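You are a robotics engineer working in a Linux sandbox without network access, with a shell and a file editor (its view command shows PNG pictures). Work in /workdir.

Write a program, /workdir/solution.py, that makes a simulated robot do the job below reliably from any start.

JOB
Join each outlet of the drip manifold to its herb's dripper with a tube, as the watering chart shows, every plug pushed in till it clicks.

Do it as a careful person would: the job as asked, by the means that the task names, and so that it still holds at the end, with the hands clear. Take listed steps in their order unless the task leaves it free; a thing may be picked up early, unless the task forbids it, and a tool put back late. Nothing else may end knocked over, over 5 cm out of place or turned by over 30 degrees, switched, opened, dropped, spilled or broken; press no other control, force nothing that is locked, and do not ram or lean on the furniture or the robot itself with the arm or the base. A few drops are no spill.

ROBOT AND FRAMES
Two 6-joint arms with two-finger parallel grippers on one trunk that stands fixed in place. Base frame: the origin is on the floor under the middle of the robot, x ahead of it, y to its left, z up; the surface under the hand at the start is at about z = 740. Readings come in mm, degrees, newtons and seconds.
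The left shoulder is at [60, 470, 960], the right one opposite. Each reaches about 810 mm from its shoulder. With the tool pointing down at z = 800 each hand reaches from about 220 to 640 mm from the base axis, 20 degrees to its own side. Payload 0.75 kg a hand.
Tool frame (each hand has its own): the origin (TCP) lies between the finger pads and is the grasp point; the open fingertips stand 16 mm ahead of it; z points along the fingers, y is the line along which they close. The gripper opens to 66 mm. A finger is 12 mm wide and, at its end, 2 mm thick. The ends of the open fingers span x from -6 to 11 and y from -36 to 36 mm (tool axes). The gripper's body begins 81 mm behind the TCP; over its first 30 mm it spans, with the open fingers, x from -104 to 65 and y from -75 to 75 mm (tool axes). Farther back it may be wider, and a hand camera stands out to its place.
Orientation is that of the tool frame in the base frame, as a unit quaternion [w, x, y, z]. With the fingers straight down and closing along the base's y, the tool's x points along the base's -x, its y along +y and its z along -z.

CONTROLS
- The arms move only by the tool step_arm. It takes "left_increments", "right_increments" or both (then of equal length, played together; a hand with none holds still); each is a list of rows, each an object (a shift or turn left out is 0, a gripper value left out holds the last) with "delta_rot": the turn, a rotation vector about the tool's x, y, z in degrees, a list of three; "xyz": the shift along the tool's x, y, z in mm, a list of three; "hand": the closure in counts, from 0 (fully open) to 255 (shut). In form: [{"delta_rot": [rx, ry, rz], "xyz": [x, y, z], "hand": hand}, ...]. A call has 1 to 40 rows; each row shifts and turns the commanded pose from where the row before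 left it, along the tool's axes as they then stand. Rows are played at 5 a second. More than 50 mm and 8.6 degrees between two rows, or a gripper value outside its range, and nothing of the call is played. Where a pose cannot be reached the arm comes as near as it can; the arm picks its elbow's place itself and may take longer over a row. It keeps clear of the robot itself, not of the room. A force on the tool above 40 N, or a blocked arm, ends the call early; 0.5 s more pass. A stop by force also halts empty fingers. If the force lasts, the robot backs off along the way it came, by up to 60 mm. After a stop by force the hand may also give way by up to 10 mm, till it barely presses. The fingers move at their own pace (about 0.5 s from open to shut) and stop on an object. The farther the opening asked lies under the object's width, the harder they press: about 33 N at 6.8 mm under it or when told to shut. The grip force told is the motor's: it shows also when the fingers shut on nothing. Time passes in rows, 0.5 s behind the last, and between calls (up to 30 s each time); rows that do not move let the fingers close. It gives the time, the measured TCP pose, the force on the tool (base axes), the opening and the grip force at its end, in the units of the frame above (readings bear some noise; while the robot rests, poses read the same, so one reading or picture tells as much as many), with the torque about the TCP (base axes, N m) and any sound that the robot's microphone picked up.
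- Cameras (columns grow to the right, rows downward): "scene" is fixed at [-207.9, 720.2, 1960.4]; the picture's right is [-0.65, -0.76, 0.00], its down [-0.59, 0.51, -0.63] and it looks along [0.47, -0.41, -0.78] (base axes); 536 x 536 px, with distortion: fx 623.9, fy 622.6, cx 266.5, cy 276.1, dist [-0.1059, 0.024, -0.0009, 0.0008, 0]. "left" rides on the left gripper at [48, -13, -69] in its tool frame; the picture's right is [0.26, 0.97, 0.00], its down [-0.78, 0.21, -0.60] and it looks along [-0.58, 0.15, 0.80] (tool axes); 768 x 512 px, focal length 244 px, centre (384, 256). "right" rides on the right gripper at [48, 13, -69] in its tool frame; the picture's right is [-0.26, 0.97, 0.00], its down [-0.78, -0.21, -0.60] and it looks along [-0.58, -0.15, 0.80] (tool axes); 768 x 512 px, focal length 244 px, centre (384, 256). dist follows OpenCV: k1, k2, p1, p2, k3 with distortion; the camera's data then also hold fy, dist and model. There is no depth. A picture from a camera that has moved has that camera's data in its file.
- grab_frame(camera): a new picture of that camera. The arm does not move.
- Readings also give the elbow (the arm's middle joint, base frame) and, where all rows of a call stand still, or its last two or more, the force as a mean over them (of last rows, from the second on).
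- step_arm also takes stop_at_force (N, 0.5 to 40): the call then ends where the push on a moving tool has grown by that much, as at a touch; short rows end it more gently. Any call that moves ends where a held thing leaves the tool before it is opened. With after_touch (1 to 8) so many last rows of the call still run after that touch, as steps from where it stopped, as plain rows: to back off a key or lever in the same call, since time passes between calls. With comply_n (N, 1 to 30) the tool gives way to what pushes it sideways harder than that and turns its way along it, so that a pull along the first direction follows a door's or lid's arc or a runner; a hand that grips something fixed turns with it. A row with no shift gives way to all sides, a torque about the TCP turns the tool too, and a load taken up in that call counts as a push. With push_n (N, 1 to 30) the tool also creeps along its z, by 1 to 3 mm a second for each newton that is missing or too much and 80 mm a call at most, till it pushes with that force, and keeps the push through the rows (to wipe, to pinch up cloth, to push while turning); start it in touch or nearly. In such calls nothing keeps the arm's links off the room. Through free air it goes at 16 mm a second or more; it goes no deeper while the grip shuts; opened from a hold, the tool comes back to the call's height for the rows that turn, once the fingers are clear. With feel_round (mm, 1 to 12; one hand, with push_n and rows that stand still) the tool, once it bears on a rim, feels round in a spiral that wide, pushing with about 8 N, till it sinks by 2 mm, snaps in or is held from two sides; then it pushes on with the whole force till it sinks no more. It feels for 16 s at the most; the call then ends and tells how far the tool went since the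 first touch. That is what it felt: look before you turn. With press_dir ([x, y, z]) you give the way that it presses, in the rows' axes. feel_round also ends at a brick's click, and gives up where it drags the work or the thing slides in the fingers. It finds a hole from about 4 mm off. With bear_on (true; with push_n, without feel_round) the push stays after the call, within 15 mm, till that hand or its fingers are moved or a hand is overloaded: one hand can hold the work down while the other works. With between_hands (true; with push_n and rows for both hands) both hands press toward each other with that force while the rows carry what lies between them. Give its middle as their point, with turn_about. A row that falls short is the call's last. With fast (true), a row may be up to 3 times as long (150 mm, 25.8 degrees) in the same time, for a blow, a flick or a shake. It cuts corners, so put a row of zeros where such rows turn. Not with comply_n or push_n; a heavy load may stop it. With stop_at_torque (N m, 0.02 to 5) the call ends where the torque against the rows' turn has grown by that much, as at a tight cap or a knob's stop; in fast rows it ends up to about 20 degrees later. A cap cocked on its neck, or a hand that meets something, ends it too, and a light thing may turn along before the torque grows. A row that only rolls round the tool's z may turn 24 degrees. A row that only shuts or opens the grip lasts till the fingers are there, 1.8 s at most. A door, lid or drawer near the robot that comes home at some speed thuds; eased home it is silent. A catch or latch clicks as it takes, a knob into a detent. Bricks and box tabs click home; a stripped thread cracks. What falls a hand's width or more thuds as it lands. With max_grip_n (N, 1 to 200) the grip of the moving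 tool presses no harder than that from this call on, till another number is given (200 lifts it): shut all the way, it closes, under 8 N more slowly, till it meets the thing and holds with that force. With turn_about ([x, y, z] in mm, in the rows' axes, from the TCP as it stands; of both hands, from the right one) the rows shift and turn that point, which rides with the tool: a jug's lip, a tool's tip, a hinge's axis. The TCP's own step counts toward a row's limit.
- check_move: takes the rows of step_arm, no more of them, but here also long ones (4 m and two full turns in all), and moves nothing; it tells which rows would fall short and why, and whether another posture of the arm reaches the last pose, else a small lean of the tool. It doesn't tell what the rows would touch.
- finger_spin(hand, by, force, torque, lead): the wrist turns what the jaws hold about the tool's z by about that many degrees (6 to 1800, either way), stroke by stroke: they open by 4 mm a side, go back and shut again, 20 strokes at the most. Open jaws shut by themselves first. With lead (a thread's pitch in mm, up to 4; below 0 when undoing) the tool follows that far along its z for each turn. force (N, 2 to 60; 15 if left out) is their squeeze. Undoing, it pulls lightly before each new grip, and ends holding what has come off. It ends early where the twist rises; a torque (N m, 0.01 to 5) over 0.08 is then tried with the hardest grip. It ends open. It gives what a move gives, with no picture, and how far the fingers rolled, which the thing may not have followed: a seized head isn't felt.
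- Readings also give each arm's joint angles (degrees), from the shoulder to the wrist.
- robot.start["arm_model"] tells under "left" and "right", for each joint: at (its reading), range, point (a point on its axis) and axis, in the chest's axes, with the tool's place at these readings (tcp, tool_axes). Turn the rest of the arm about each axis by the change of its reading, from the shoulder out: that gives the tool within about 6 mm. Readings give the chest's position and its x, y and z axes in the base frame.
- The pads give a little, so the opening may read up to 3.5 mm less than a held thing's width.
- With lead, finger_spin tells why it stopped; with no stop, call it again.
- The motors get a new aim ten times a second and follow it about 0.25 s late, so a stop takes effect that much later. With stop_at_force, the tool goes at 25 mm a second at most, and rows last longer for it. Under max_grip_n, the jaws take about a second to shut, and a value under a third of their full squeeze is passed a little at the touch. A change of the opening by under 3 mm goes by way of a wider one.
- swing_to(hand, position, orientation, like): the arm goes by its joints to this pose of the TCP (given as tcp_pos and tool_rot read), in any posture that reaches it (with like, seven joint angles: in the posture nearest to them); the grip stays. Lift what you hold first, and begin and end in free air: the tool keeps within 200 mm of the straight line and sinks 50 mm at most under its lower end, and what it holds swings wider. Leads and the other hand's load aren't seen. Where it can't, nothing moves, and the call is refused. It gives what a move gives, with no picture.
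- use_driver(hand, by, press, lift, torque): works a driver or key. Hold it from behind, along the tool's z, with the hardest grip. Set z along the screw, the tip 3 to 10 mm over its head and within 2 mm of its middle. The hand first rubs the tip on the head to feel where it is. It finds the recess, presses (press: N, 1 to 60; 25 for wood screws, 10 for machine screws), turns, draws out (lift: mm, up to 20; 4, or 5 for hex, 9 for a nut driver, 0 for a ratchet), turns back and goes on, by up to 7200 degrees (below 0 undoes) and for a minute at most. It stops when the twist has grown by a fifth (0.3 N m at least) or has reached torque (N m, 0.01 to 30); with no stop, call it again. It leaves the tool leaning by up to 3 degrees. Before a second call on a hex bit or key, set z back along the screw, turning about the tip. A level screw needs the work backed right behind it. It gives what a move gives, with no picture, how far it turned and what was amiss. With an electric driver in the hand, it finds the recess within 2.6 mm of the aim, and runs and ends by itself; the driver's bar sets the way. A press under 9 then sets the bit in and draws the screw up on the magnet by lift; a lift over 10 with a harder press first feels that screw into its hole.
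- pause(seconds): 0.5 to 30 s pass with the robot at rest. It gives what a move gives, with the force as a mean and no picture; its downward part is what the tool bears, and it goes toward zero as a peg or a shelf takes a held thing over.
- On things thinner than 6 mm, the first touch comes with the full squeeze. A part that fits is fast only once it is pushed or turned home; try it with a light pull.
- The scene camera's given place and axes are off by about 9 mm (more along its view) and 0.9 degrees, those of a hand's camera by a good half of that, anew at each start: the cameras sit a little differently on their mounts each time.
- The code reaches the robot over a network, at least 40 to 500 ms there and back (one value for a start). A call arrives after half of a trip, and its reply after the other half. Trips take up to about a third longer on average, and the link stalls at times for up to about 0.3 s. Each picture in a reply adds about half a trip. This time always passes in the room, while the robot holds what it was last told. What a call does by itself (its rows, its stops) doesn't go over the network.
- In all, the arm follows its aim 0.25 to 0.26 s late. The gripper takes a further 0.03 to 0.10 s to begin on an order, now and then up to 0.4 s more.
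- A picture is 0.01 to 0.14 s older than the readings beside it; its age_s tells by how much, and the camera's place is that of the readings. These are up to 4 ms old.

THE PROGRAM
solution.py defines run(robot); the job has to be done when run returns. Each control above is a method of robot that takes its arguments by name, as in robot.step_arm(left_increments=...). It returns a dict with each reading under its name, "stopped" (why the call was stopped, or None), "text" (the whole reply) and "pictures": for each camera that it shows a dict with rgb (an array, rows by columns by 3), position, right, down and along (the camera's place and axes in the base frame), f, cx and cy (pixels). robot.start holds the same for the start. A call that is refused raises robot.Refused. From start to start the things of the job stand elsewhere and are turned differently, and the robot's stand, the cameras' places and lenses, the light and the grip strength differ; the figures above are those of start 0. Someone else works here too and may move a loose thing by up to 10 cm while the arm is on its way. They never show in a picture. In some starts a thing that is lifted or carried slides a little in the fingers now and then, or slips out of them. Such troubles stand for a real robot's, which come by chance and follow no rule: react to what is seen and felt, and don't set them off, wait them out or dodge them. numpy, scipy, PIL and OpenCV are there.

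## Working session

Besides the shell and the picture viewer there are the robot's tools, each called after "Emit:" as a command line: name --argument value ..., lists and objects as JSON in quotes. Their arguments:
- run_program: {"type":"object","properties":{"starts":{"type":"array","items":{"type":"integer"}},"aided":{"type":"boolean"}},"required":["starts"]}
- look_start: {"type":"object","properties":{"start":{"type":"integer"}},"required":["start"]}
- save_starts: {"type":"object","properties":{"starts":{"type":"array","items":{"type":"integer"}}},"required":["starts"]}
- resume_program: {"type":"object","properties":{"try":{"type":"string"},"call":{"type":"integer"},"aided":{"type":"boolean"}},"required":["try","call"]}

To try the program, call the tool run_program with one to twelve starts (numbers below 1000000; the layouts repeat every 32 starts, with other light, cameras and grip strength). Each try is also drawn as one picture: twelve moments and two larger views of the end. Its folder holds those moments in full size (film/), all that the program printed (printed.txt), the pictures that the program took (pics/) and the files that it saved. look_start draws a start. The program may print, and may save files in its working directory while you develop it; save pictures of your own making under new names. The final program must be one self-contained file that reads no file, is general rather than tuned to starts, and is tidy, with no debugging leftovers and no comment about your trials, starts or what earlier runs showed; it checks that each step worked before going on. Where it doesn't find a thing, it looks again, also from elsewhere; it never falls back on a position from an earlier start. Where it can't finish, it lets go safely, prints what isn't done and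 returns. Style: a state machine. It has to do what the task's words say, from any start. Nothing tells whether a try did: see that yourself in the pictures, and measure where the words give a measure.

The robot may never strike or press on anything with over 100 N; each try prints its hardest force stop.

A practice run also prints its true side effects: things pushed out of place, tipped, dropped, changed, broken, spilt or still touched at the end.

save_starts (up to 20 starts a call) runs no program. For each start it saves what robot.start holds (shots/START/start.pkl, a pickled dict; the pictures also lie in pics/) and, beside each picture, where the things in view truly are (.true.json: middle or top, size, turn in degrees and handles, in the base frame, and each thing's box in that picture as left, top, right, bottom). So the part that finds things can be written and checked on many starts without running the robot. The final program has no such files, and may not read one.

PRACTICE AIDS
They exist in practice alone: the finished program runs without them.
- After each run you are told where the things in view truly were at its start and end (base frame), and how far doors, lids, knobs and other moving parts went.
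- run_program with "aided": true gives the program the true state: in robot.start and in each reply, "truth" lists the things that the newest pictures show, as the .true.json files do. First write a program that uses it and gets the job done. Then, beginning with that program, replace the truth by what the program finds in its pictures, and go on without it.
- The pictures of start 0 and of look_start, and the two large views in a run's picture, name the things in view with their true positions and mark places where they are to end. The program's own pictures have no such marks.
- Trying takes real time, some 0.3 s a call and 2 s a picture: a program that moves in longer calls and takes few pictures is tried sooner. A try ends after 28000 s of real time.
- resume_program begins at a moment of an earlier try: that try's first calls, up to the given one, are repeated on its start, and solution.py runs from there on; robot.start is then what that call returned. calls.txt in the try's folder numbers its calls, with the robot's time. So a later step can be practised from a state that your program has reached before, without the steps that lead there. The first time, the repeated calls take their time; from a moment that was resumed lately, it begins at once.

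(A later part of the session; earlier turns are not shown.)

```bash
cd /workdir/dev; cat src/c_picture.py src/d_sockets.py src/h_rows.py
```

```text
# ---------------------------------------------------------------------------------- pictures

TABLE_SHADE = (1.0, 0.95, 0.895)


def camera_axes(camera):
    left, _, right = np.linalg.svd(np.array([camera["right"], camera["down"], camera["along"]]).T)
    return left @ right


def sample(image, pixels):
    """Bilinear samples of the image at an array of (column, row) pairs."""
    flat = np.asarray(pixels, np.float32).reshape(-1, 2)
    padded = np.zeros((-(-len(flat) // 512) * 512, 2), np.float32)
    padded[:len(flat)] = flat
    values = cv2.remap(image, padded.reshape(-1, 512, 2), None, cv2.INTER_LINEAR,
                       borderMode=cv2.BORDER_REPLICATE)
    return values.reshape(len(padded), -1)[:len(flat)].reshape(pixels.shape[:-1] + image.shape[2:])


def ramp(value, low, high):
    return np.clip((value - low) / (high - low), 0, 1)


def balanced(rgb, gains):
    """The colours with these gains applied; what was overexposed stays so."""
    return np.minimum(rgb * np.maximum(gains, ramp(rgb, 0, 252)), 255)


def finger_outline(half_opening, side):
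    """Tool-frame corners of a finger's end, each followed by a point up its edge."""
    return np.array([[7.7, 0, FINGER_TIP], [13.0, 11.3, -10], [-2.6, 0, FINGER_TIP],
                     [-10.7, 1.9, -10]]) * [1, side, 1] + [0, side * half_opening, 0]


class Picture:
    """A hand camera's picture, with the joint readings at which it was taken."""

    def __init__(self, arm, camera):
        self.arm, self.joints, self.opening = arm, arm.joints.copy(), arm.opening
        self.rgb = balanced(np.asarray(camera["rgb"], np.float32), arm.colour_gains)
        self.focal, self.centre = float(camera["f"]), np.array([camera["cx"], camera["cy"]], float)
        self.size = np.array(self.rgb.shape[1::-1])
        self.place()

    def place(self):
        """Works out the camera's pose from the arm's present calibration."""
        self.tool_position, self.tool_axes = self.arm.true_pose(self.joints)
        self.position = self.tool_position + self.tool_axes @ self.arm.mount[0]
        self.axes = self.tool_axes @ self.arm.mount[1]

    def pixels(self, in_camera):
        return in_camera[..., :2] / np.maximum(in_camera[..., 2:], 1) * self.focal + self.centre

    def project(self, points):
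        return self.pixels((points - self.position) @ self.axes)

    def ray(self, pixels):
        flat = (np.asarray(pixels, float) - self.centre) / self.focal
        return unit(np.concatenate([flat, np.ones(flat.shape[:-1] + (1,))], -1) @ self.axes.T)

    def at_height(self, pixels, height):
        ray = self.ray(pixels)
        return self.position + ray * (height - self.position[2]) / np.minimum(ray[..., 2:], -1e-3)

    def finger_mask(self, sides=(1, -1)):
        """Where the hand's own fingers are in the picture."""
        mask = np.zeros(self.rgb.shape[:2], np.uint8)
        for side in sides:
            tip, outer, far_tip, inner = finger_outline(self.opening / 2, side)
            corners = np.array([tip, far_tip, tip + 2.3 * (outer - tip),
                                far_tip + 3.2 * (inner - far_tip),
                                tip + [12, side * 45, -60], tip + [0, side * 45, -85]])
            hull = cv2.convexHull(self.project(self.tool_position + corners @ self.tool_axes.T)
                                  .astype(np.float32))
            cv2.fillConvexPoly(mask, np.round(hull).astype(np.int32), 1)
        return mask

    def shows(self, pixels, sides=(1, -1), margin=2):
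        inside = ((pixels > margin) & (pixels < self.size - 1 - margin)).all(-1)
        fingers = cv2.dilate(self.finger_mask(sides), np.ones((2 * margin + 1,) * 2, np.uint8))
        return inside & (sample(fingers.astype(np.float32), pixels) < 0.5)

    def flatten(self, origin, across, down, columns, rows):
        """The picture of a plane, sampled from origin in steps across and down; and its mask."""
        grid = (origin + np.arange(columns)[None, :, None] * np.asarray(across, float)
                + np.arange(rows)[:, None, None] * np.asarray(down, float))
        pixels = self.project(grid)
        return sample(self.rgb, pixels), self.shows(pixels)


def calibrate_colours(arm, pictures):
    """Takes out the camera's colour cast, going by pictures that mostly show the table."""
    colours = np.vstack([picture.rgb[::4, ::4].reshape(-1, 3) for picture in pictures])
    lit = colours[((colours / arm.colour_gains).max(1) < 250)
                  & (colours.min(1) > 0.6 * np.percentile(colours.min(1), 75))]
    gains = (TABLE_SHADE / np.median(lit / lit[:, :1], 0)).astype(np.float32)
    arm.colour_gains = arm.colour_gains * gains
    for picture in pictures:
        picture.rgb = balanced(picture.rgb, gains)


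def calibrate_mount(arm, pictures):
    """Finds the camera's place on the hand from the outline of the open finger ends.

    The fingers are the only part that is grey in all pictures; that gives their rough outline.
    In the first two pictures they stand dark against the table, which gives the fine one.
    """
    warmest = np.max([cv2.GaussianBlur(picture.rgb[..., 0] - picture.rgb[..., 2], (0, 0), 1)
                      for picture in pictures], 0)
    coloured = np.clip(8 * warmest, 0, 200)
    brightest = np.max([picture.rgb.max(2) for picture in pictures[:2]], 0)
    project = pictures[0].pixels
    told_position, told_axes = arm.told_mount
    points, normals = [], []
    for side in (1, -1):
        corners = finger_outline(pictures[0].opening / 2, side)
        flat = project((corners - told_position) @ told_axes)
        for a, b, steps in ((0, 2, np.linspace(0.2, 0.8, 6)), (0, 1, np.linspace(0.15, 1, 10)),
                            (2, 3, np.linspace(0.1, 1, 10))):
            normal = unit(flat[b] - flat[a])[::-1] * [1, -1]
            normal *= np.sign((flat[a] - flat.mean(0)) @ normal)
            points.append(corners[a] + steps[:, None] * (corners[b] - corners[a]))
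            normals.append(np.tile(normal, (len(steps), 1)))
    points, normals = np.vstack(points), np.vstack(normals)

    def outline(error):
        return project((points - told_position - error[:3]) @ (turn(error[3:]) @ told_axes))

    shifts = np.stack(np.meshgrid(*[np.arange(-16.5, 17, 1.5)] * 3), -1).reshape(-1, 3)
    guesses = project((points - told_position - shifts[:, None]) @ told_axes)
    soft = cv2.GaussianBlur(coloured, (0, 0), 2)
    contrast = (sample(soft, guesses + 4 * normals) - sample(soft, guesses - 4 * normals)).mean(1)
    error = np.r_[shifts[contrast.argmax()], np.zeros(3)]
    for image, window in ((coloured, 5), (brightest, 4), (brightest, 2.5)):
        steps = np.arange(-window, window + 0.01, 0.25)
        scan = outline(error)[:, None] + steps[:, None] * normals[:, None]
        rise = sample(image, scan + normals[:, None]) - sample(image, scan - normals[:, None])
        edges, clear = scan[np.arange(len(scan)), rise.argmax(1)], rise.max(1) > 15
        fit = least_squares(lambda e: np.r_[2 * clear * ((outline(e) - edges) * normals).sum(1),
                                            e / [5, 5, 5, 0.35, 0.35, 0.35]], error, loss="soft_l1")
        error = fit.x
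    if (clear & (np.abs(fit.fun[:len(clear)]) < 2)).mean() < 0.7:
        raise Setback(f"the {arm.side} finger ends do not stand out in the pictures")
    arm.mount = (told_position + error[:3], turn(error[3:]) @ told_axes)


# ----------------------------------------------------------------------------------- sockets

SOCKET_RADIUS, HOLE_RADIUS = 9.0, 3.6
WORK_MIDDLE, WORK_REACH = (490.0, 70.0), (170.0, 340.0)


@dataclass(eq=False)
class Row:
    """Six sockets in a line, from left to right.

    bulk lists the boxes that make up what bears them: how far each goes ahead of the line and
    behind it, half its length, and its top. slants are the angles from square at which a hand
    may come, the best first; pitches bound its pitch, and finger_room is how far it may open
    there. taken holds the numbers of the plugged sockets.
    """
    name: str
    spacing: float
    height: float
    colour: object
    bulk: tuple
    slants: tuple
    pitches: tuple
    finger_room: float
    middle: np.ndarray = None
    azimuth: float = -90.0
    taken: set = field(default_factory=set)

    def sockets(self):
        steps = (np.arange(6) - 2.5) * self.spacing
        return np.r_[self.middle, self.height] + steps[:, None] * heading(self.azimuth)

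    def lay_along(self, tops):
        self.middle, self.azimuth = tops.mean(0)[:2], azimuth_of(tops[-1] - tops[0])


def shades(rgb):
    """How far green lies under red, and blue under green, as shares of red."""
    red = rgb[..., 0] + 12
    return (rgb[..., 0] - rgb[..., 1]) / red, (rgb[..., 1] - rgb[..., 2]) / red


def brass(rgb):
    redder, yellower = shades(rgb)
    return ramp(yellower, 0.15, 0.35) * ramp(redder, -0.04, 0.03) * ramp(redder, 0.4, 0.3)


def red(rgb):
    redder, yellower = shades(rgb)
    return ramp(redder, 0.2, 0.4) * ramp(yellower, 0.14, 0.07)


def outlet_row():
    return Row("outlet", 34.0, 789.0, brass, ((48, 28, 137, 775), (9, 9, 95, 820)),
               tuple(range(0, 61, 5)), (25, 78), 27.0)


def dripper_row():
    return Row("dripper", 72.0, 819.0, red, ((22, 80, 227, 803), (9, 9, 190, 850), (-20, 75, 210, 880)),
               (60, 65, 55, 70, 50, 45), (30, 63), 36.0)


def ring_score(image, shown, step):
    """For each place of a flattened picture, how well its edges follow circles around it."""
    image = cv2.GaussianBlur(image, (0, 0), 0.45 / step)
    across, down = (cv2.Sobel(image, cv2.CV_32F, *order, scale=1 / (8 * step))
                    for order in ((1, 0), (0, 1)))
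    strength = (across ** 2 + down ** 2).sum(2) + 15 ** 2
    double_cos = (across ** 2 - down ** 2).sum(2) / strength * shown
    double_sin = 2 * (across * down).sum(2) / strength * shown
    reach = int((SOCKET_RADIUS + 2) / step)
    y, x = np.mgrid[-reach:reach + 1, -reach:reach + 1] * step
    bands = [np.exp(-0.5 * ((np.hypot(x, y) - radius) / 0.6) ** 2)
             for radius in (HOLE_RADIUS, SOCKET_RADIUS)]
    kernel = sum(band / band.sum() for band in bands) / len(bands)
    twice = 2 * np.arctan2(y, x)
    return (cv2.filter2D(double_cos.astype(np.float32), -1, kernel * np.cos(twice))
            + cv2.filter2D(double_sin.astype(np.float32), -1, kernel * np.sin(twice)))


def find_sockets(picture, row, around, reach, step=1.0):
    """Tops of such sockets within reach (along x and y) of a place, the clearest first."""
    margin = SOCKET_RADIUS + 4
    columns, rows = (2 * int((r + margin) / step) + 1 for r in reach)
    origin = np.array([around[0] - columns // 2 * step, around[1] - rows // 2 * step, row.height])
    image, shown = picture.flatten(origin, [step, 0, 0], [0, step, 0], columns, rows)
    tinted = cv2.blur(row.colour(image) * shown.astype(np.float32), (int(26 / step) | 1,) * 2)
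    score = ring_score(image, shown, step) * (tinted > 0.03)
    peaks = (score == cv2.dilate(score, np.ones((int(15 / step) | 1,) * 2))) & (score > 0.3)
    edge = int(margin / step)
    found = []
    for y, x in np.argwhere(peaks[edge:-edge, edge:-edge]) + edge:
        trim = [(line[0] - line[2]) / (2 * (line[0] - 2 * line[1] + line[2]) - 1e-9)
                for line in (score[y, x - 1:x + 2], score[y - 1:y + 2, x])]
        found.append((float(score[y, x]), origin + step * np.array([x + trim[0], y + trim[1], 0])))
    return sorted(found, key=lambda hit: -hit[0])


def whole_row(pictures, row):
    """The clearest six tops that stand evenly spaced from left to right, or None."""
    hits = [hit for picture in pictures for hit in find_sockets(picture, row, WORK_MIDDLE, WORK_REACH)
            if hit[0] > 0.4]
    places = np.array([place for _, place in hits])
    best, best_score = None, 6 * 0.5
    for first in places:
        for last in places:
            span = last - first
            if abs(norm(span) / (5 * row.spacing) - 1) > 0.16 or span[1] > -0.6 * norm(span):
                continue
            gaps = np.linalg.norm(first + np.linspace(0, 1, 6)[:, None, None] * span - places, axis=2)
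            score = sum(hits[i][0] for i in gaps.argmin(1))
            if gaps.min(1).max() < 0.28 * row.spacing and score > best_score:
                best, best_score = places[gaps.argmin(1)], score
    return best


def sightings(picture, row, tolerance, step=0.7):
    """The row's sockets that are seen near their places, as pairs of number and pixel."""
    seen = []
    tops = row.sockets()
    for number in np.flatnonzero(picture.shows(picture.project(tops), margin=8)):
        if unit(picture.position - tops[number])[2] > 0.42:
            hits = find_sockets(picture, row, tops[number], (tolerance, tolerance), step)
            if hits and hits[0][0] > 0.45:
                seen.append((number, picture.project(hits[0][1])))
    return seen


def adjust(arms, rows, pictures, seen):
    """Fits the joints' offsets and the rows' poses to what was seen; gives the misses in px."""
    seen = [(picture, row, [n for n, _ in pairs], np.array([pixel for _, pixel in pairs]))
            for picture, row, pairs in seen if pairs]
    spread = np.tile([1.0, 0.3, 0.3, 2.5, 2.5, 2.5, 0.6, 0.6, 0.6], len(arms))

    def misses(values):
        for arm, own in zip(arms, values[:len(spread)].reshape(len(arms), -1)):
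            arm.offsets, arm.tool_shift = own[:6].copy(), own[6:].copy()
        for row, own in zip(rows, values[len(spread):].reshape(-1, 3)):
            row.middle, row.azimuth = own[:2].copy(), own[2]
        for picture in pictures:
            picture.place()
        return np.concatenate([(picture.project(row.sockets()[numbers]) - pixels).ravel()
                               for picture, row, numbers, pixels in seen])

    start = np.concatenate([np.r_[arm.offsets, arm.tool_shift] for arm in arms]
                           + [np.r_[row.middle, row.azimuth] for row in rows])
    fit = least_squares(lambda v: np.r_[misses(v), v[:len(spread)] / spread], start, loss="soft_l1")
    return np.linalg.norm(misses(fit.x).reshape(-1, 2), axis=1)


def calibrate_joints(arms, outlets, drippers, pictures):
    """Finds the rows, and the offsets of the joints with which all pictures agree on them.

    The outlets stand so close that only pictures of all six tell at first which is which.
    """
    seen = []
    for picture in pictures:
        picture.place()
        six = whole_row([picture], outlets)
        if six is not None:
            outlets.lay_along(six)
            seen.append((picture, outlets, list(enumerate(picture.project(six)))))
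    if not seen:
        raise Setback("the outlets are not all in sight")
    adjust(arms, [outlets], pictures, seen)
    six = whole_row(pictures, drippers)
    if six is None:
        raise Setback("the drippers are not all in sight")
    drippers.lay_along(six)
    for tolerance in (30, 30, 14, 8, 4):
        distinct = [row for row in (outlets, drippers) if row.spacing > 2 * tolerance]
        seen = ([entry for entry in seen if entry[1] not in distinct]
                + [(picture, row, sightings(picture, row, tolerance)) for picture in pictures for row in distinct])
        misses = adjust(arms, [outlets, drippers], pictures, seen)
    for arm in arms:
        if sum(len(pairs) for picture, _, pairs in seen if picture.arm is arm) < 14:
            raise Setback(f"the {arm.side} camera has seen too few sockets")
    if np.percentile(misses, 80) > 2.5:
        raise Setback("the pictures of the sockets disagree")


# --------------------------------------------------------------------- keeping track of a row

SEAT_HEIGHT = PLUG_LENGTH / 2
BLOCK_HALF_LENGTH, BLOCK_TOP = 107.0, 775.0


def green(rgb):
    return ramp((rgb[..., 1] - rgb[..., 0]) / (rgb[..., 1] + 12), 0.08, 0.2)


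def follow_manifold(picture, row):
    """Moves the outlets to where the picture shows them, free or plugged, and their green block."""
    free = np.array([top[:2] for score, top in find_sockets(picture, row, row.middle, (150, 215))
                     if score > 0.35]).reshape(-1, 2)
    plugged = np.array([picture.at_height(pixels.mean(0), row.height + SEAT_HEIGHT)[:2]
                        for pixels in orange_spots(picture, 60)]).reshape(-1, 2)
    marks = [plugged if number in row.taken else free for number in range(6)]
    slack = np.array([10.0 if number in row.taken else 5.0 for number in range(6)])
    steps = (np.arange(6) - 2.5) * row.spacing
    greenness = (2 * green(cv2.GaussianBlur(picture.rgb, (0, 0), 1)) - 1) * (1 - picture.finger_mask())
    block_ends = np.array([[end * (BLOCK_HALF_LENGTH + beyond), -ahead, BLOCK_TOP] for end in (-1, 1)
                           for beyond in (-28, -21, -14, -7, 7, 14, 21, 28) for ahead in (0, 12, 22, 32)])
    on_block = np.sign(BLOCK_HALF_LENGTH - np.abs(block_ends[:, 0]))

    def agreement(middle, azimuth):
        tops = middle + steps[:, None] * heading(azimuth)[:2]
        gaps = np.array([np.linalg.norm(own - top, axis=1).min(initial=99) for own, top in zip(marks, tops)])
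        pixels = picture.project(np.r_[middle, 0] + block_ends @ about_z(azimuth).T)
        inside = ((pixels > 0) & (pixels < picture.size - 1)).all(1)
        return (ramp(gaps / slack, 2, 0.6).sum() + 5 * (sample(greenness, pixels) * on_block * inside).mean()
                - 0.6 * ramp(norm(middle - row.middle), 8, 24) - abs(azimuth - row.azimuth) / 60)

    poses = [(row.middle, row.azimuth)]
    for first, second in combinations(range(6), 2):
        for a, b in product(marks[first], marks[second]):
            azimuth = azimuth_of(b - a)
            if abs(norm(b - a) - (steps[second] - steps[first])) < 8 and abs(azimuth + 90) < 50:
                middle = (a + b - (steps[first] + steps[second]) * heading(azimuth)[:2]) / 2
                poses.append((middle, azimuth))
    scores = np.array([agreement(*pose) for pose in poses])
    best = 0 if scores[0] > scores.max() - 0.4 else scores.argmax()
    rival = max((score for score, (middle, _) in zip(scores, poses) if norm(middle - poses[best][0]) > 20),
                default=0)
    if scores[best] < max(3.5, rival + 1):
        raise Setback("the outlets are not clearly in sight")
    row.middle, row.azimuth = poses[best]


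def socket_top(pictures, row, expected, tolerance):
    """The top of the free socket near the expected place, from the pictures that show it."""
    seen = []
    for picture in pictures:
        hits = find_sockets(picture, row, expected, (tolerance, tolerance), 0.5)
        if hits and hits[0][0] > 0.32:
            seen.append((picture, picture.project(hits[0][1])))
    if not seen or seen[-1][0] is not pictures[-1]:
        raise Setback(f"the {row.name} is not where it was")
    return least_squares(lambda top: np.r_[np.concatenate([picture.project(top) - pixel
                                                           for picture, pixel in seen]),
                                           1.2 * (top[2] - row.height)], expected, loss="soft_l1").x


def sits_in(picture, top):
    """Whether the picture shows a plug pushed fully into the socket that has this top."""
    seated = Plug(top + SEAT_HEIGHT * UP, -UP)
    plug = fit_plug(seated, [picture], lambda plug: np.r_[0.4 * (plug.middle - seated.middle)[:2],
                                                          60 * plug.axis[:2]], (5, 3, 2))
    return plug.quality > 0.5 and norm(plug.middle - seated.middle) < 5
```

```bash
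cd /workdir/dev; cat src/e_plugs.py src/g_tubes.py
```

```text
# ------------------------------------------------------------------------------------- plugs

PLUG_RADIUS, PLUG_LENGTH = 7.0, 24.0
STEM_LENGTH, BOOT_LENGTH, TUBE_RADIUS = 10.0, 8.0, 3.0
GRIP_POINT = np.array([PAD_MIDDLE, 0, 4.0])


@dataclass
class Plug:
    """The middle of a plug's orange body, and the direction from its tube to its stem."""
    middle: np.ndarray
    axis: np.ndarray
    quality: float = 1.0

    def along(self, distance):
        return self.middle + distance * self.axis

    @property
    def pitch(self):
        """Of a plug in the tool frame: the pitch of the fingers at which it stands upright."""
        return float(np.degrees(np.arctan2(self.axis[0], self.axis[2])))

    def seen_from(self, position, axes):
        return Plug(axes.T @ (self.middle - position), axes.T @ self.axis, self.quality)

    def between_pads(self):
        """Of a plug in the tool frame: as it sits once the fingers have shut on it."""
        return Plug(self.middle * [1, 0, 1], unit(self.axis * [1, 0, 1]))

    def carried_by(self, position, axes):
        return Plug(position + axes @ self.middle, axes @ self.axis, self.quality)


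def vividness(rgb):
    """How pure an orange this is. Glare makes the plugs paler, and overexposure a pale yellow."""
    level = rgb[..., 0]
    chroma, clipped = level - rgb[..., 2], ramp(level, 238, 252)
    hue = (rgb[..., 1] - rgb[..., 2]) / np.maximum(chroma, 1)
    purity = (chroma - 18 * clipped) / (np.minimum(level, 180) + 12 - 125 * clipped)
    return (np.clip(purity, 0, 0.8) * ramp(level, 18, 34)
            * ramp(hue, 0.26, 0.36) * ramp(hue - 0.8 * clipped, 0.72, 0.62))


def orange(rgb):
    return ramp(vividness(rgb), 0.3, 0.48)


def darkness(image):
    """How much darker than their surroundings the narrow things in a flattened picture are."""
    grey = cv2.GaussianBlur(image.mean(2), (0, 0), 1)
    return 1 - grey / (cv2.morphologyEx(grey, cv2.MORPH_CLOSE, np.ones((21, 21))) + 1)


def orange_spots(picture, least, floors=(0.39,)):
    """The pixels of each patch that is more vivid than one of the floors."""
    image, spots = vividness(cv2.GaussianBlur(picture.rgb, (0, 0), 0.8)), []
    for floor in floors:
        mask = (image > floor).astype(np.uint8)
        for operation in (cv2.MORPH_CLOSE, cv2.MORPH_OPEN):
            mask = cv2.morphologyEx(mask, operation, np.ones((3, 3), np.uint8))
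        _, labels, stats, _ = cv2.connectedComponentsWithStats(mask, connectivity=4)
        spots += [np.argwhere(labels[y:y + h, x:x + w] == i)[:, ::-1] + [x, y]
                  for i, (x, y, w, h, area) in enumerate(stats) if i and area >= least]
    return spots


def body_outline(plug, picture):
    """Pixels along the outline of the plug's orange: side, stem end, side, tube end.

    An end face that does not face down shines grey when seen at a low angle, and is then left out.
    """
    sight = picture.position - plug.middle
    height = sight @ plug.axis
    toward = sight - height * plug.axis
    grazing = np.arccos(min(PLUG_RADIUS / norm(toward), 0.9))
    toward = unit(toward)
    aside = np.cross(plug.axis, toward)
    half, line, arc = PLUG_LENGTH / 2, np.linspace(-0.85, 0.85, 9), np.linspace(-0.8, 0.8, 9)

    def rim(end):
        faces_camera = height * end > half + 0.3 * norm(sight) * (end * plug.axis[2] > -0.4)
        return np.pi - arc * (np.pi - grazing) if faces_camera else arc * grazing

    angles = np.r_[np.full(9, -grazing), rim(1), np.full(9, grazing), rim(-1)[::-1]]
    heights = half * np.r_[line, np.ones(9), -line, -np.ones(9)]
    return picture.project(plug.middle + heights[:, None] * plug.axis + PLUG_RADIUS
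                           * (np.cos(angles)[:, None] * toward + np.sin(angles)[:, None] * aside))


def body_edges(plug, picture, window, blocked):
    """Where the orange ends, across each pixel of the outline: edges, normals and weights.

    Where it fades out slowly, that is glare on the plug and counts for little.
    """
    outline = body_outline(plug, picture)
    normals = unit(np.gradient(outline.reshape(4, 9, 2), axis=1).reshape(-1, 2)[:, ::-1] * [1, -1])
    normals *= np.sign(((outline - outline.mean(0)) * normals).sum(1))[:, None]
    steps = np.arange(-window - 3, window + 3.01, 0.5)
    colours = sample(picture.rgb, outline[:, None] + steps[:, None] * normals[:, None])
    likeness = ramp(vividness(colours), 0.15, 0.65)
    places = np.arange(6, len(steps) - 6)
    drop = sum(likeness[:, places - k] - likeness[:, places + k] for k in (1, 2, 4, 6)) / 4
    change = np.linalg.norm(colours[:, places + 1] - colours[:, places - 1], axis=2)
    best = (drop * (change + 10) * (1 - 0.2 * np.abs(steps[places]) / window)).argmax(1)
    each = np.arange(len(outline))
    near = colours[each[:, None], places[best][:, None] + np.arange(-5, 6)]
    contrast = near[:, 0] - near[:, -1]
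    inside = ((near - near[:, -1:]) * contrast[:, None]).sum(2) / ((contrast ** 2).sum(1) + 1)[:, None]
    offset = steps[places[best]] + 0.5 * (np.clip(inside, 0, 1).sum(1) - 5.5)
    edges = outline + offset[:, None] * normals
    across = sample(picture.rgb, edges[:, None] + np.array([-3, -1, 1, 3])[:, None] * normals[:, None])
    sharpness = (np.linalg.norm(across[:, 2] - across[:, 1], axis=1)
                 / (np.linalg.norm(across[:, 3] - across[:, 0], axis=1) + 1))
    paler = across[:, 3].min(1) > across[:, 0].min(1) + 40
    glare = paler * ramp(sharpness, 0.62, 0.45)
    return edges, normals, (ramp(drop[each, best], 0.15, 0.4) * (1 - 0.9 * glare)
                            * picture.shows(edges, blocked, 1))


def fit_plug(guess, pictures, stiffness, windows=(6, 3, 2), blocked=(1, -1)):
    """The pose of the plug that best explains its outline in the pictures.

    stiffness(plug) gives further residuals for what is known beforehand; blocked names the
    fingers that can hide the plug. The quality is the share of the outline that was found.
    """
    first = unit(np.cross(guess.axis, np.eye(3)[np.abs(guess.axis).argmin()]))
    leans = np.radians([first, np.cross(guess.axis, first)])

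    def posed(values):
        return Plug(guess.middle + values[:3], unit(guess.axis + values[3:] @ leans))

    values = np.zeros(5)
    for window in windows:
        found = [body_edges(posed(values), picture, window, blocked) for picture in pictures]

        def residuals(trial):
            plug = posed(trial)
            return np.concatenate([2 * weights * ((body_outline(plug, picture) - edges) * normals).sum(1)
                                   for picture, (edges, normals, weights) in zip(pictures, found)]
                                  + [stiffness(plug)])

        fit = least_squares(residuals, values, loss="soft_l1", max_nfev=15, xtol=1e-3, ftol=1e-3)
        values = fit.x
    weights = np.concatenate([weights for _, _, weights in found])
    plug = posed(values)
    slack = max(2.5, 1.4 * pictures[0].focal / norm(plug.middle - pictures[0].position))
    plug.quality = float(((weights > 0.5) & (np.abs(fit.fun[:len(weights)]) < slack)).mean())
    return plug


def lying_plugs(picture, around, reach):
    """Rough poses of the level plug bodies near a place; each may point either way."""
    half = int(reach) + 22
    origin = around - [half, half, 0]
    image, shown = picture.flatten(origin, [1, 0, 0], [0, 1, 0], 2 * half + 1, 2 * half + 1)
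    colour = cv2.morphologyEx(orange(image) * shown.astype(np.float32), cv2.MORPH_CLOSE, np.ones((3, 3)))
    y, x = np.mgrid[-22:23, -22:23]
    azimuths, scores = np.arange(0, 180, 10), []
    for cos, sin, _ in map(heading, azimuths):
        along, aside = np.abs(x * cos + y * sin), np.abs(y * cos - x * sin)
        body, ends, sides = (part / part.sum() for part in ((along < 12) & (aside < 6.5),
                                                            (np.abs(along - 18) < 3) & (aside < 6),
                                                            (along < 12) & (np.abs(aside - 9.5) < 1.5)))
        scores.append(cv2.filter2D(colour, -1, body - 0.6 * ends - 0.5 * sides))
    score, best = np.max(scores, 0), np.argmax(scores, 0)
    peaks = np.argwhere((score > 0.45) & (score == cv2.dilate(score, np.ones((13, 13)))))
    return [Plug(origin + [x, y, 0], heading(azimuths[best[y, x]]), score[y, x]) for y, x in peaks]


def tube_likeness(picture, plug):
    """How unbroken a dark line leaves the plug at its tube end."""
    aside = unit(np.cross(plug.middle - picture.position, plug.axis))
    image, _ = picture.flatten(plug.middle - 25 * aside, -plug.axis, aside, 60, 51)
    along = np.arange(16.0, 44.0)
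    lines = [np.c_[along, 25 + shift + slope * (along - 12) + bend * (along - 12) ** 2]
             for shift in (-1, 0, 1) for slope in (-0.15, 0, 0.15) for bend in np.linspace(-0.008, 0.008, 7)]
    dark = sample(darkness(image), np.array(lines))
    return (dark.mean(1) + dark[:, :7].mean(1) + np.percentile(dark, 10, axis=1)).max() / 3


def plugs_on_table(picture, around=None, reach=np.inf):
    """The plugs that lie on the table; if a place is given, those within reach of it."""
    height = TABLE_Z + PLUG_RADIUS
    guesses, plugs = [], []
    for pixels in orange_spots(picture, 15):
        points = picture.at_height(pixels, height)
        middle, size = points.mean(0), np.ptp(points, axis=0).max()
        if (size < 80 and norm(middle - picture.position) < 480
                and (around is None or norm(middle - around) < reach + size / 2)):
            guesses += lying_plugs(picture, middle, size / 2)
    for guess in sorted(guesses, key=lambda guess: -guess.quality):
        if all(norm(guess.middle - plug.middle) > 12 for plug in plugs):
            body = fit_plug(guess, [picture], lambda plug: [2 * (plug.middle[2] - height),
                                                            80 * plug.axis[2]], (4, 3, 2))
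            behind, ahead = (tube_likeness(picture, Plug(body.middle, way * body.axis)) for way in (1, -1))
            if body.quality > 0.45 and max(behind, ahead) > 0.25:
                sureness = ramp(abs(behind - ahead), -0.05, 0.15)
                plugs.append(Plug(body.middle, body.axis * (1 if behind > ahead else -1),
                                  body.quality * sureness))
    return plugs


def plugs_in_air(picture, expected, reach):
    """The plugs within reach of the expected one that point about as it does, the likeliest first."""
    plugs = []
    for pixels in orange_spots(picture, 60, (0.39, 0.6)):
        rays = picture.ray(pixels)
        sight = unit(rays.mean(0))
        endwise = sight @ expected.axis
        sidewise = (1 - endwise ** 2) ** 0.5
        longest = np.linalg.eigh(np.cov(rays.T))[1][:, -1]
        distance = (PLUG_LENGTH * sidewise + 1.2 * PLUG_RADIUS * abs(endwise)) / np.ptp(rays @ longest)
        axis = endwise * sight + sidewise * longest * np.sign(longest @ expected.axis)
        guess = Plug(picture.position + distance * sight,
                     axis if angle_between(axis, expected.axis) < 70 else expected.axis)
        if norm(guess.middle - expected.middle) < reach + 0.25 * distance:
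            plug = fit_plug(guess, [picture], lambda plug: 6 * (plug.axis - expected.axis))
            if plug.quality > 0.42 and norm(plug.middle - expected.middle) < reach:
                plugs.append(plug)
    return sorted(plugs, key=lambda plug: norm(plug.middle - expected.middle) / reach - 3 * plug.quality)


def sight_plug(arm, expected, reach):
    """A view of the hanging plug: the place of the camera, and the plug as seen from there."""
    for _ in range(2):
        picture = arm.look()
        found = plugs_in_air(picture, expected, reach)
        if found:
            return picture.position, found[0]
        arm.rest(1)
    raise Setback("the hanging plug is not seen")


def sight_still_plug(arm, expected, reach):
    """A view of the hanging plug once it has stopped swinging."""
    camera, plug = sight_plug(arm, expected, reach)
    for _ in range(8):
        arm.rest(0.5)
        before, (camera, plug) = plug, sight_plug(arm, expected, reach)
        if angle_between(plug.middle - camera, before.middle - camera) < 0.5:
            return camera, plug
    raise Setback("the hanging plug does not come to rest")


def merged(views):
    """One plug from several views, the nearest last; each tells far more across its line of sight than along it."""
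    def blend(vectors, trust):
        sights = [unit(plug.middle - camera) for camera, plug in views]
        weights = [np.eye(3) - (1 - trust) * np.outer(sight, sight) for sight in sights]
        weights[-1] *= 4
        return np.linalg.solve(sum(weights), sum(map(np.matmul, weights, vectors)))

    return Plug(blend([plug.middle for _, plug in views], 0.025),
                unit(blend([plug.axis for _, plug in views], 0.08)))


def plug_in_hand(picture, expected):
    """The pose in the tool frame of the plug between the shut fingers; it may have slid or turned."""
    pose = picture.tool_position, picture.tool_axes
    near_finger = (1 if picture.arm.mount[0][1] > 0 else -1,)

    def fitted(guess, windows, trust):
        def flat_between_pads(plug):
            own = plug.seen_from(*pose)
            return np.r_[5 * own.middle[1], 150 * own.axis[1], 60 * trust * (own.axis - guess.axis),
                         trust * (own.middle - guess.middle)]

        return fit_plug(guess.carried_by(*pose), [picture], flat_between_pads, windows,
                        near_finger).seen_from(*pose)

    plug = fitted(expected, (5, 3, 2), 0.25)
    if min(plug.quality, expected.quality) < 0.45:
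        moved = max((fitted(Plug(GRIP_POINT + about_y(pivot) @ (expected.along(slide) - GRIP_POINT),
                                 about_y(pivot) @ expected.axis), (10, 5, 3, 2), 0.1)
                     for pivot in (0, 22, -22, 44, -44) for slide in (0, -7, 7)), key=lambda plug: plug.quality)
        plug = moved if moved.quality > plug.quality + 0.05 else plug
    if plug.quality < 0.35:
        raise Setback("the plug is not clearly seen between the fingers")
    if norm(plug.middle - expected.middle) < 2.5 and angle_between(plug.axis, expected.axis) < 6:
        return Plug((plug.middle + expected.middle) / 2, unit(plug.axis + expected.axis), plug.quality)
    return plug


# ------------------------------------------------------------------------- room for the hands

HAND_BOXES = (((-35, -75, -135), (35, 75, -70)), ((-111, -38, -135), (-35, 38, -81)),
              ((35, -37, -108), (74, 37, -54)), ((-40, -40, -240), (40, 40, -135)))
HAND_BODY = np.vstack([list(product(*(np.linspace(low, high, (high - low) // 25 + 2) for low, high in zip(*box))))
                       for box in HAND_BOXES])
FINGER_THICKNESSES = ((16, 2), (0, 7), (-20, 20), (-30, 30), (-40, 38), (-60, 45))
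LEAST_HAND_GAP, LEAST_FINGER_GAP = 18.0, 5.0


def hand_points(pose, opening):
    """Points all over the hand at this pose: body, bracket, camera and wrist, then the fingers."""
    fingers = [[PAD_MIDDLE + edge * (5 + 0.25 * (FINGER_TIP - z)), side * (opening / 2 + outward * thickness), z]
               for z, thickness in FINGER_THICKNESSES for edge, side, outward in product((-1, 1), (-1, 1), (0, 0.5, 1))]
    return pose[0] + np.vstack([HAND_BODY, fingers]) @ pose[1].T


def has_room(arm, pose, opening, partner_pose=None):
    """Whether the hand gets to this pose with ease and stays clear of the other hand there."""
    if not arm.reaches_easily(*pose):
        return False
    gaps = cdist(hand_points(pose, opening), hand_points(partner_pose or arm.partner.pose, arm.partner.opening))
    gaps[len(HAND_BODY):, len(HAND_BODY):] += LEAST_HAND_GAP - LEAST_FINGER_GAP
    return gaps.min() > LEAST_HAND_GAP


class Obstacles:
    """The boxes on the table that a hand has to keep clear of."""

    def __init__(self, rows, chart_stand):
        self.boxes = []
        for row in rows:
            axes = about_z(row.azimuth + 90)
            for ahead, behind, half_length, top in row.bulk:
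                self.boxes.append((np.r_[row.middle, 0], axes, [-ahead, -half_length, TABLE_Z],
                                   [behind, half_length, top]))
        self.boxes.append((np.r_[chart_stand[:2], TABLE_Z], about_z(chart_stand[2]) @ about_y(CHART_LEAN),
                           [0, -405, 0], [120, 20, 310]))

    def clearance(self, points):
        gaps = []
        for origin, axes, low, high in self.boxes:
            own = (points - origin) @ axes
            gaps.append(np.linalg.norm(own - np.clip(own, low, high), axis=1).min())
        return min(gaps)


# ---------------------------------------------------------------------------- picking up tubes

TRACE_STEP, TRACE_START, TRACE_END = 4.0, 20.0, 132.0
TAILS = np.arange(-TRACE_STEP, TRACE_END + 1, TRACE_STEP)
PLUG_TAIL, BEST_TAIL, LONGEST_GOOD_TAIL = 4.0, 56.0, 74.0


@dataclass
class Pick:
    """A way to grip a lying plug or its tube; tail is how far behind the plug's middle."""
    plug: Plug
    point: np.ndarray
    axes: np.ndarray
    opening: float
    tail: float
    cost: float

    @property
    def by_plug(self):
        return self.tail == PLUG_TAIL

    def pose(self, gap):
        """The tool pose at which the fingertips are this far short of the table."""
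        tips = np.array([finger_outline(self.opening / 2, side)[::2] for side in (1, -1)]) @ self.axes[2]
        position = self.point - PAD_MIDDLE * self.axes[:, 0]
        height = position[2] + tips.min() - TABLE_Z
        return position - (height / self.axes[2, 2] + gap) * self.axes[:, 2], self.axes

    def viewing_pose(self, gap):
        """A pose on the way down from which the camera sees the plug as well."""
        position, axes = self.pose(gap)
        return position + max(self.tail - BEST_TAIL, 0) * self.plug.axis, axes

    def load(self, pose):
        """The plug in the tool frame once the fingers have shut at this pose."""
        if not self.by_plug:
            return hanging_by_tube(self.tail)
        return self.plug.seen_from(*pose).between_pads()


def hanging_by_tube(tail):
    """The plug in the tool frame when its tube is held, which sets itself square to the fingers."""
    return Plug(np.array([PAD_MIDDLE + tail, 0, FINGER_TIP - 5]), np.array([1.0, 0, 0]))


def darkest_path(ridge, start):
    """The gently bending path, setting out to the right, that keeps best to the ridge."""
    paths = (start + np.c_[np.zeros(7), np.arange(-3, 4)])[:, None]
    courses, scores = np.zeros(7), -0.02 * np.arange(-3, 4) ** 2
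    bends = np.radians(np.arange(-12, 13, 3))
    for _ in range(int((TRACE_END - TRACE_START) / TRACE_STEP)):
        courses = (courses[:, None] + bends).ravel()
        paths = np.repeat(paths, len(bends), 0)
        ends = paths[:, -1] + TRACE_STEP * np.c_[np.cos(courses), np.sin(courses)]
        scores = (scores[:, None] - 5 * bends ** 2).ravel() + sample(ridge, ends)
        order = np.argsort(-scores)
        cells = np.round(np.c_[ends, 15 * courses])[order]
        kept = order[np.sort(np.unique(cells, axis=0, return_index=True)[1])[:120]]
        paths, courses, scores = np.concatenate([paths, ends[:, None]], 1)[kept], courses[kept], scores[kept]
    return paths[0]


def trace_tube(picture, plug):
    """Follows a tube over the table: for each of TAILS its place, direction and the room beside it."""
    frame = np.array([-plug.axis, np.cross(UP, -plug.axis)])
    centre = np.array([40, 130])
    origin = plug.middle - (PLUG_RADIUS - TUBE_RADIUS) * UP - centre @ frame
    image, shown = picture.flatten(origin, *frame, int(TRACE_END) + 65, 2 * centre[1])
    dark = darkness(image)
    ridge = np.where(shown, cv2.GaussianBlur(ramp(dark, 0.15, 0.75), (0, 0), 1.3), 0.2).astype(np.float32)
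    stuff = (np.maximum(ramp(dark, 0.35, 0.55), orange(image)) * shown).astype(np.float32)
    outline = np.vstack([body_outline(Plug(plug.along(shift), plug.axis), picture) for shift in (0, -BOOT_LENGTH)])
    own = cv2.convexHull(np.round((picture.at_height(outline, origin[2]) - origin) @ frame.T).astype(np.int32))
    cv2.polylines(cv2.fillConvexPoly(stuff, own, 0), [own], True, 0, 6)

    on_plug = TAILS < TRACE_START
    path = np.vstack([centre + TAILS[on_plug, None] * [1, 0], darkest_path(ridge, centre + [TRACE_START, 0])])
    tangents = unit(np.gradient(cv2.blur(path, (1, 5), borderType=cv2.BORDER_REPLICATE), axis=0))
    offsets = np.arange(6.0, 24.0)
    beside = path[:, None, None] + (np.array([offsets, -offsets])[..., None]
                                    * (tangents[:, ::-1] * [1, -1])[:, None, None])
    crowded = (sample(stuff, beside) > 0.5).any(1)
    room = np.where(crowded.any(1), offsets[crowded.argmax(1)], offsets[-1])
    room[(sample(ridge, path) < 0.4) & (TAILS > TRACE_START + 8)] = 0
    points = origin + path @ frame
    points[on_plug, 2] = plug.middle[2]
    return points, tangents @ frame, room


def ways_to_pick(picture, plug):
    """All ways to grip this plug or its tube for which the fingers have room on the table."""
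    points, tangents, room = trace_tube(picture, plug)
    beside, nearby = (cv2.erode(room[:, None], np.ones((length, 1)))[:, 0] for length in (5, 13))
    picks = []
    for point, tangent, tail, free, unmixed in zip(points, tangents, TAILS, beside, nearby):
        if tail == PLUG_TAIL and free >= 14:
            cost, pitches, rolls = max(20 - free, 0) / 3, (-25, -28, -20, -15, 0, 15, 30), (0, -12, 12)
            opening = np.clip(free + 8, 22, 30)
        elif 44 <= tail <= TRACE_END - 10 and free >= 8:
            cost = abs(tail - BEST_TAIL) / 25 + max(17 - free, 0) / 6 + max(17 - unmixed, 0) / 6
            pitches, rolls, opening = (0, 12, -15, 24, 36), (0, -10, 10, -20, 20), np.clip(free + 4, 13, 24)
        else:
            continue
        for pitch, roll in product(pitches, rolls):
            axes = about_z(azimuth_of(tangent)) @ turn([roll, 0, 0]) @ pointing(0, pitch)
            picks.append(Pick(plug, point, axes, opening, tail,
                              cost + abs(pitch - pitches[0]) / 25 + abs(roll) / 8 + 4 * (1 - plug.quality)))
    return picks


def can_pick(arm, pick, obstacles):
    down, above = pick.pose(0), pick.viewing_pose(90)
    return (arm.reaches_easily(*down) and arm.reaches(*above) and arm.reaches(*pick.pose(40))
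            and obstacles.clearance(np.vstack([hand_points(down, pick.opening), hand_points(above, FULL_OPENING)])) > 6)


def is_gone(picture, plug):
    """Whether the place of a plug is in plain view and shows no orange."""
    pixels = picture.project(plug.middle + np.array(list(product((-8, 0, 8), (-8, 0, 8), (0,)))))
    return picture.shows(pixels).all() and orange(sample(picture.rgb, pixels)).max() < 0.5


def shut_on(arm, pick):
    """Sets the fingers down astride the plug or tube and shuts them; an arched tube is felt for higher up."""
    arm.open_to(pick.opening)
    arm.settle(*pick.pose(15), tolerance=1.5)
    narrowed = 2 * (PLUG_RADIUS if pick.by_plug else TUBE_RADIUS) + 4
    for opening in (narrowed, 0) if abs(pick.axes[2, 1]) > 0.1 else (0,):
        arm.move(replace(pick, opening=arm.opening).pose(-2.5), step=4, touching=True, stop_at_force=20)
        arm.relax()
        arm.open_to(opening)
    for gap in (14, 28):
        if arm.opening < TUBE_OPENING[0] and not pick.by_plug:
            arm.open_to(pick.opening)
            arm.move(pick.pose(gap), step=10)
            arm.open_to(0)
    arm.load, arm.by_plug = pick.load(arm.pose), pick.by_plug
```

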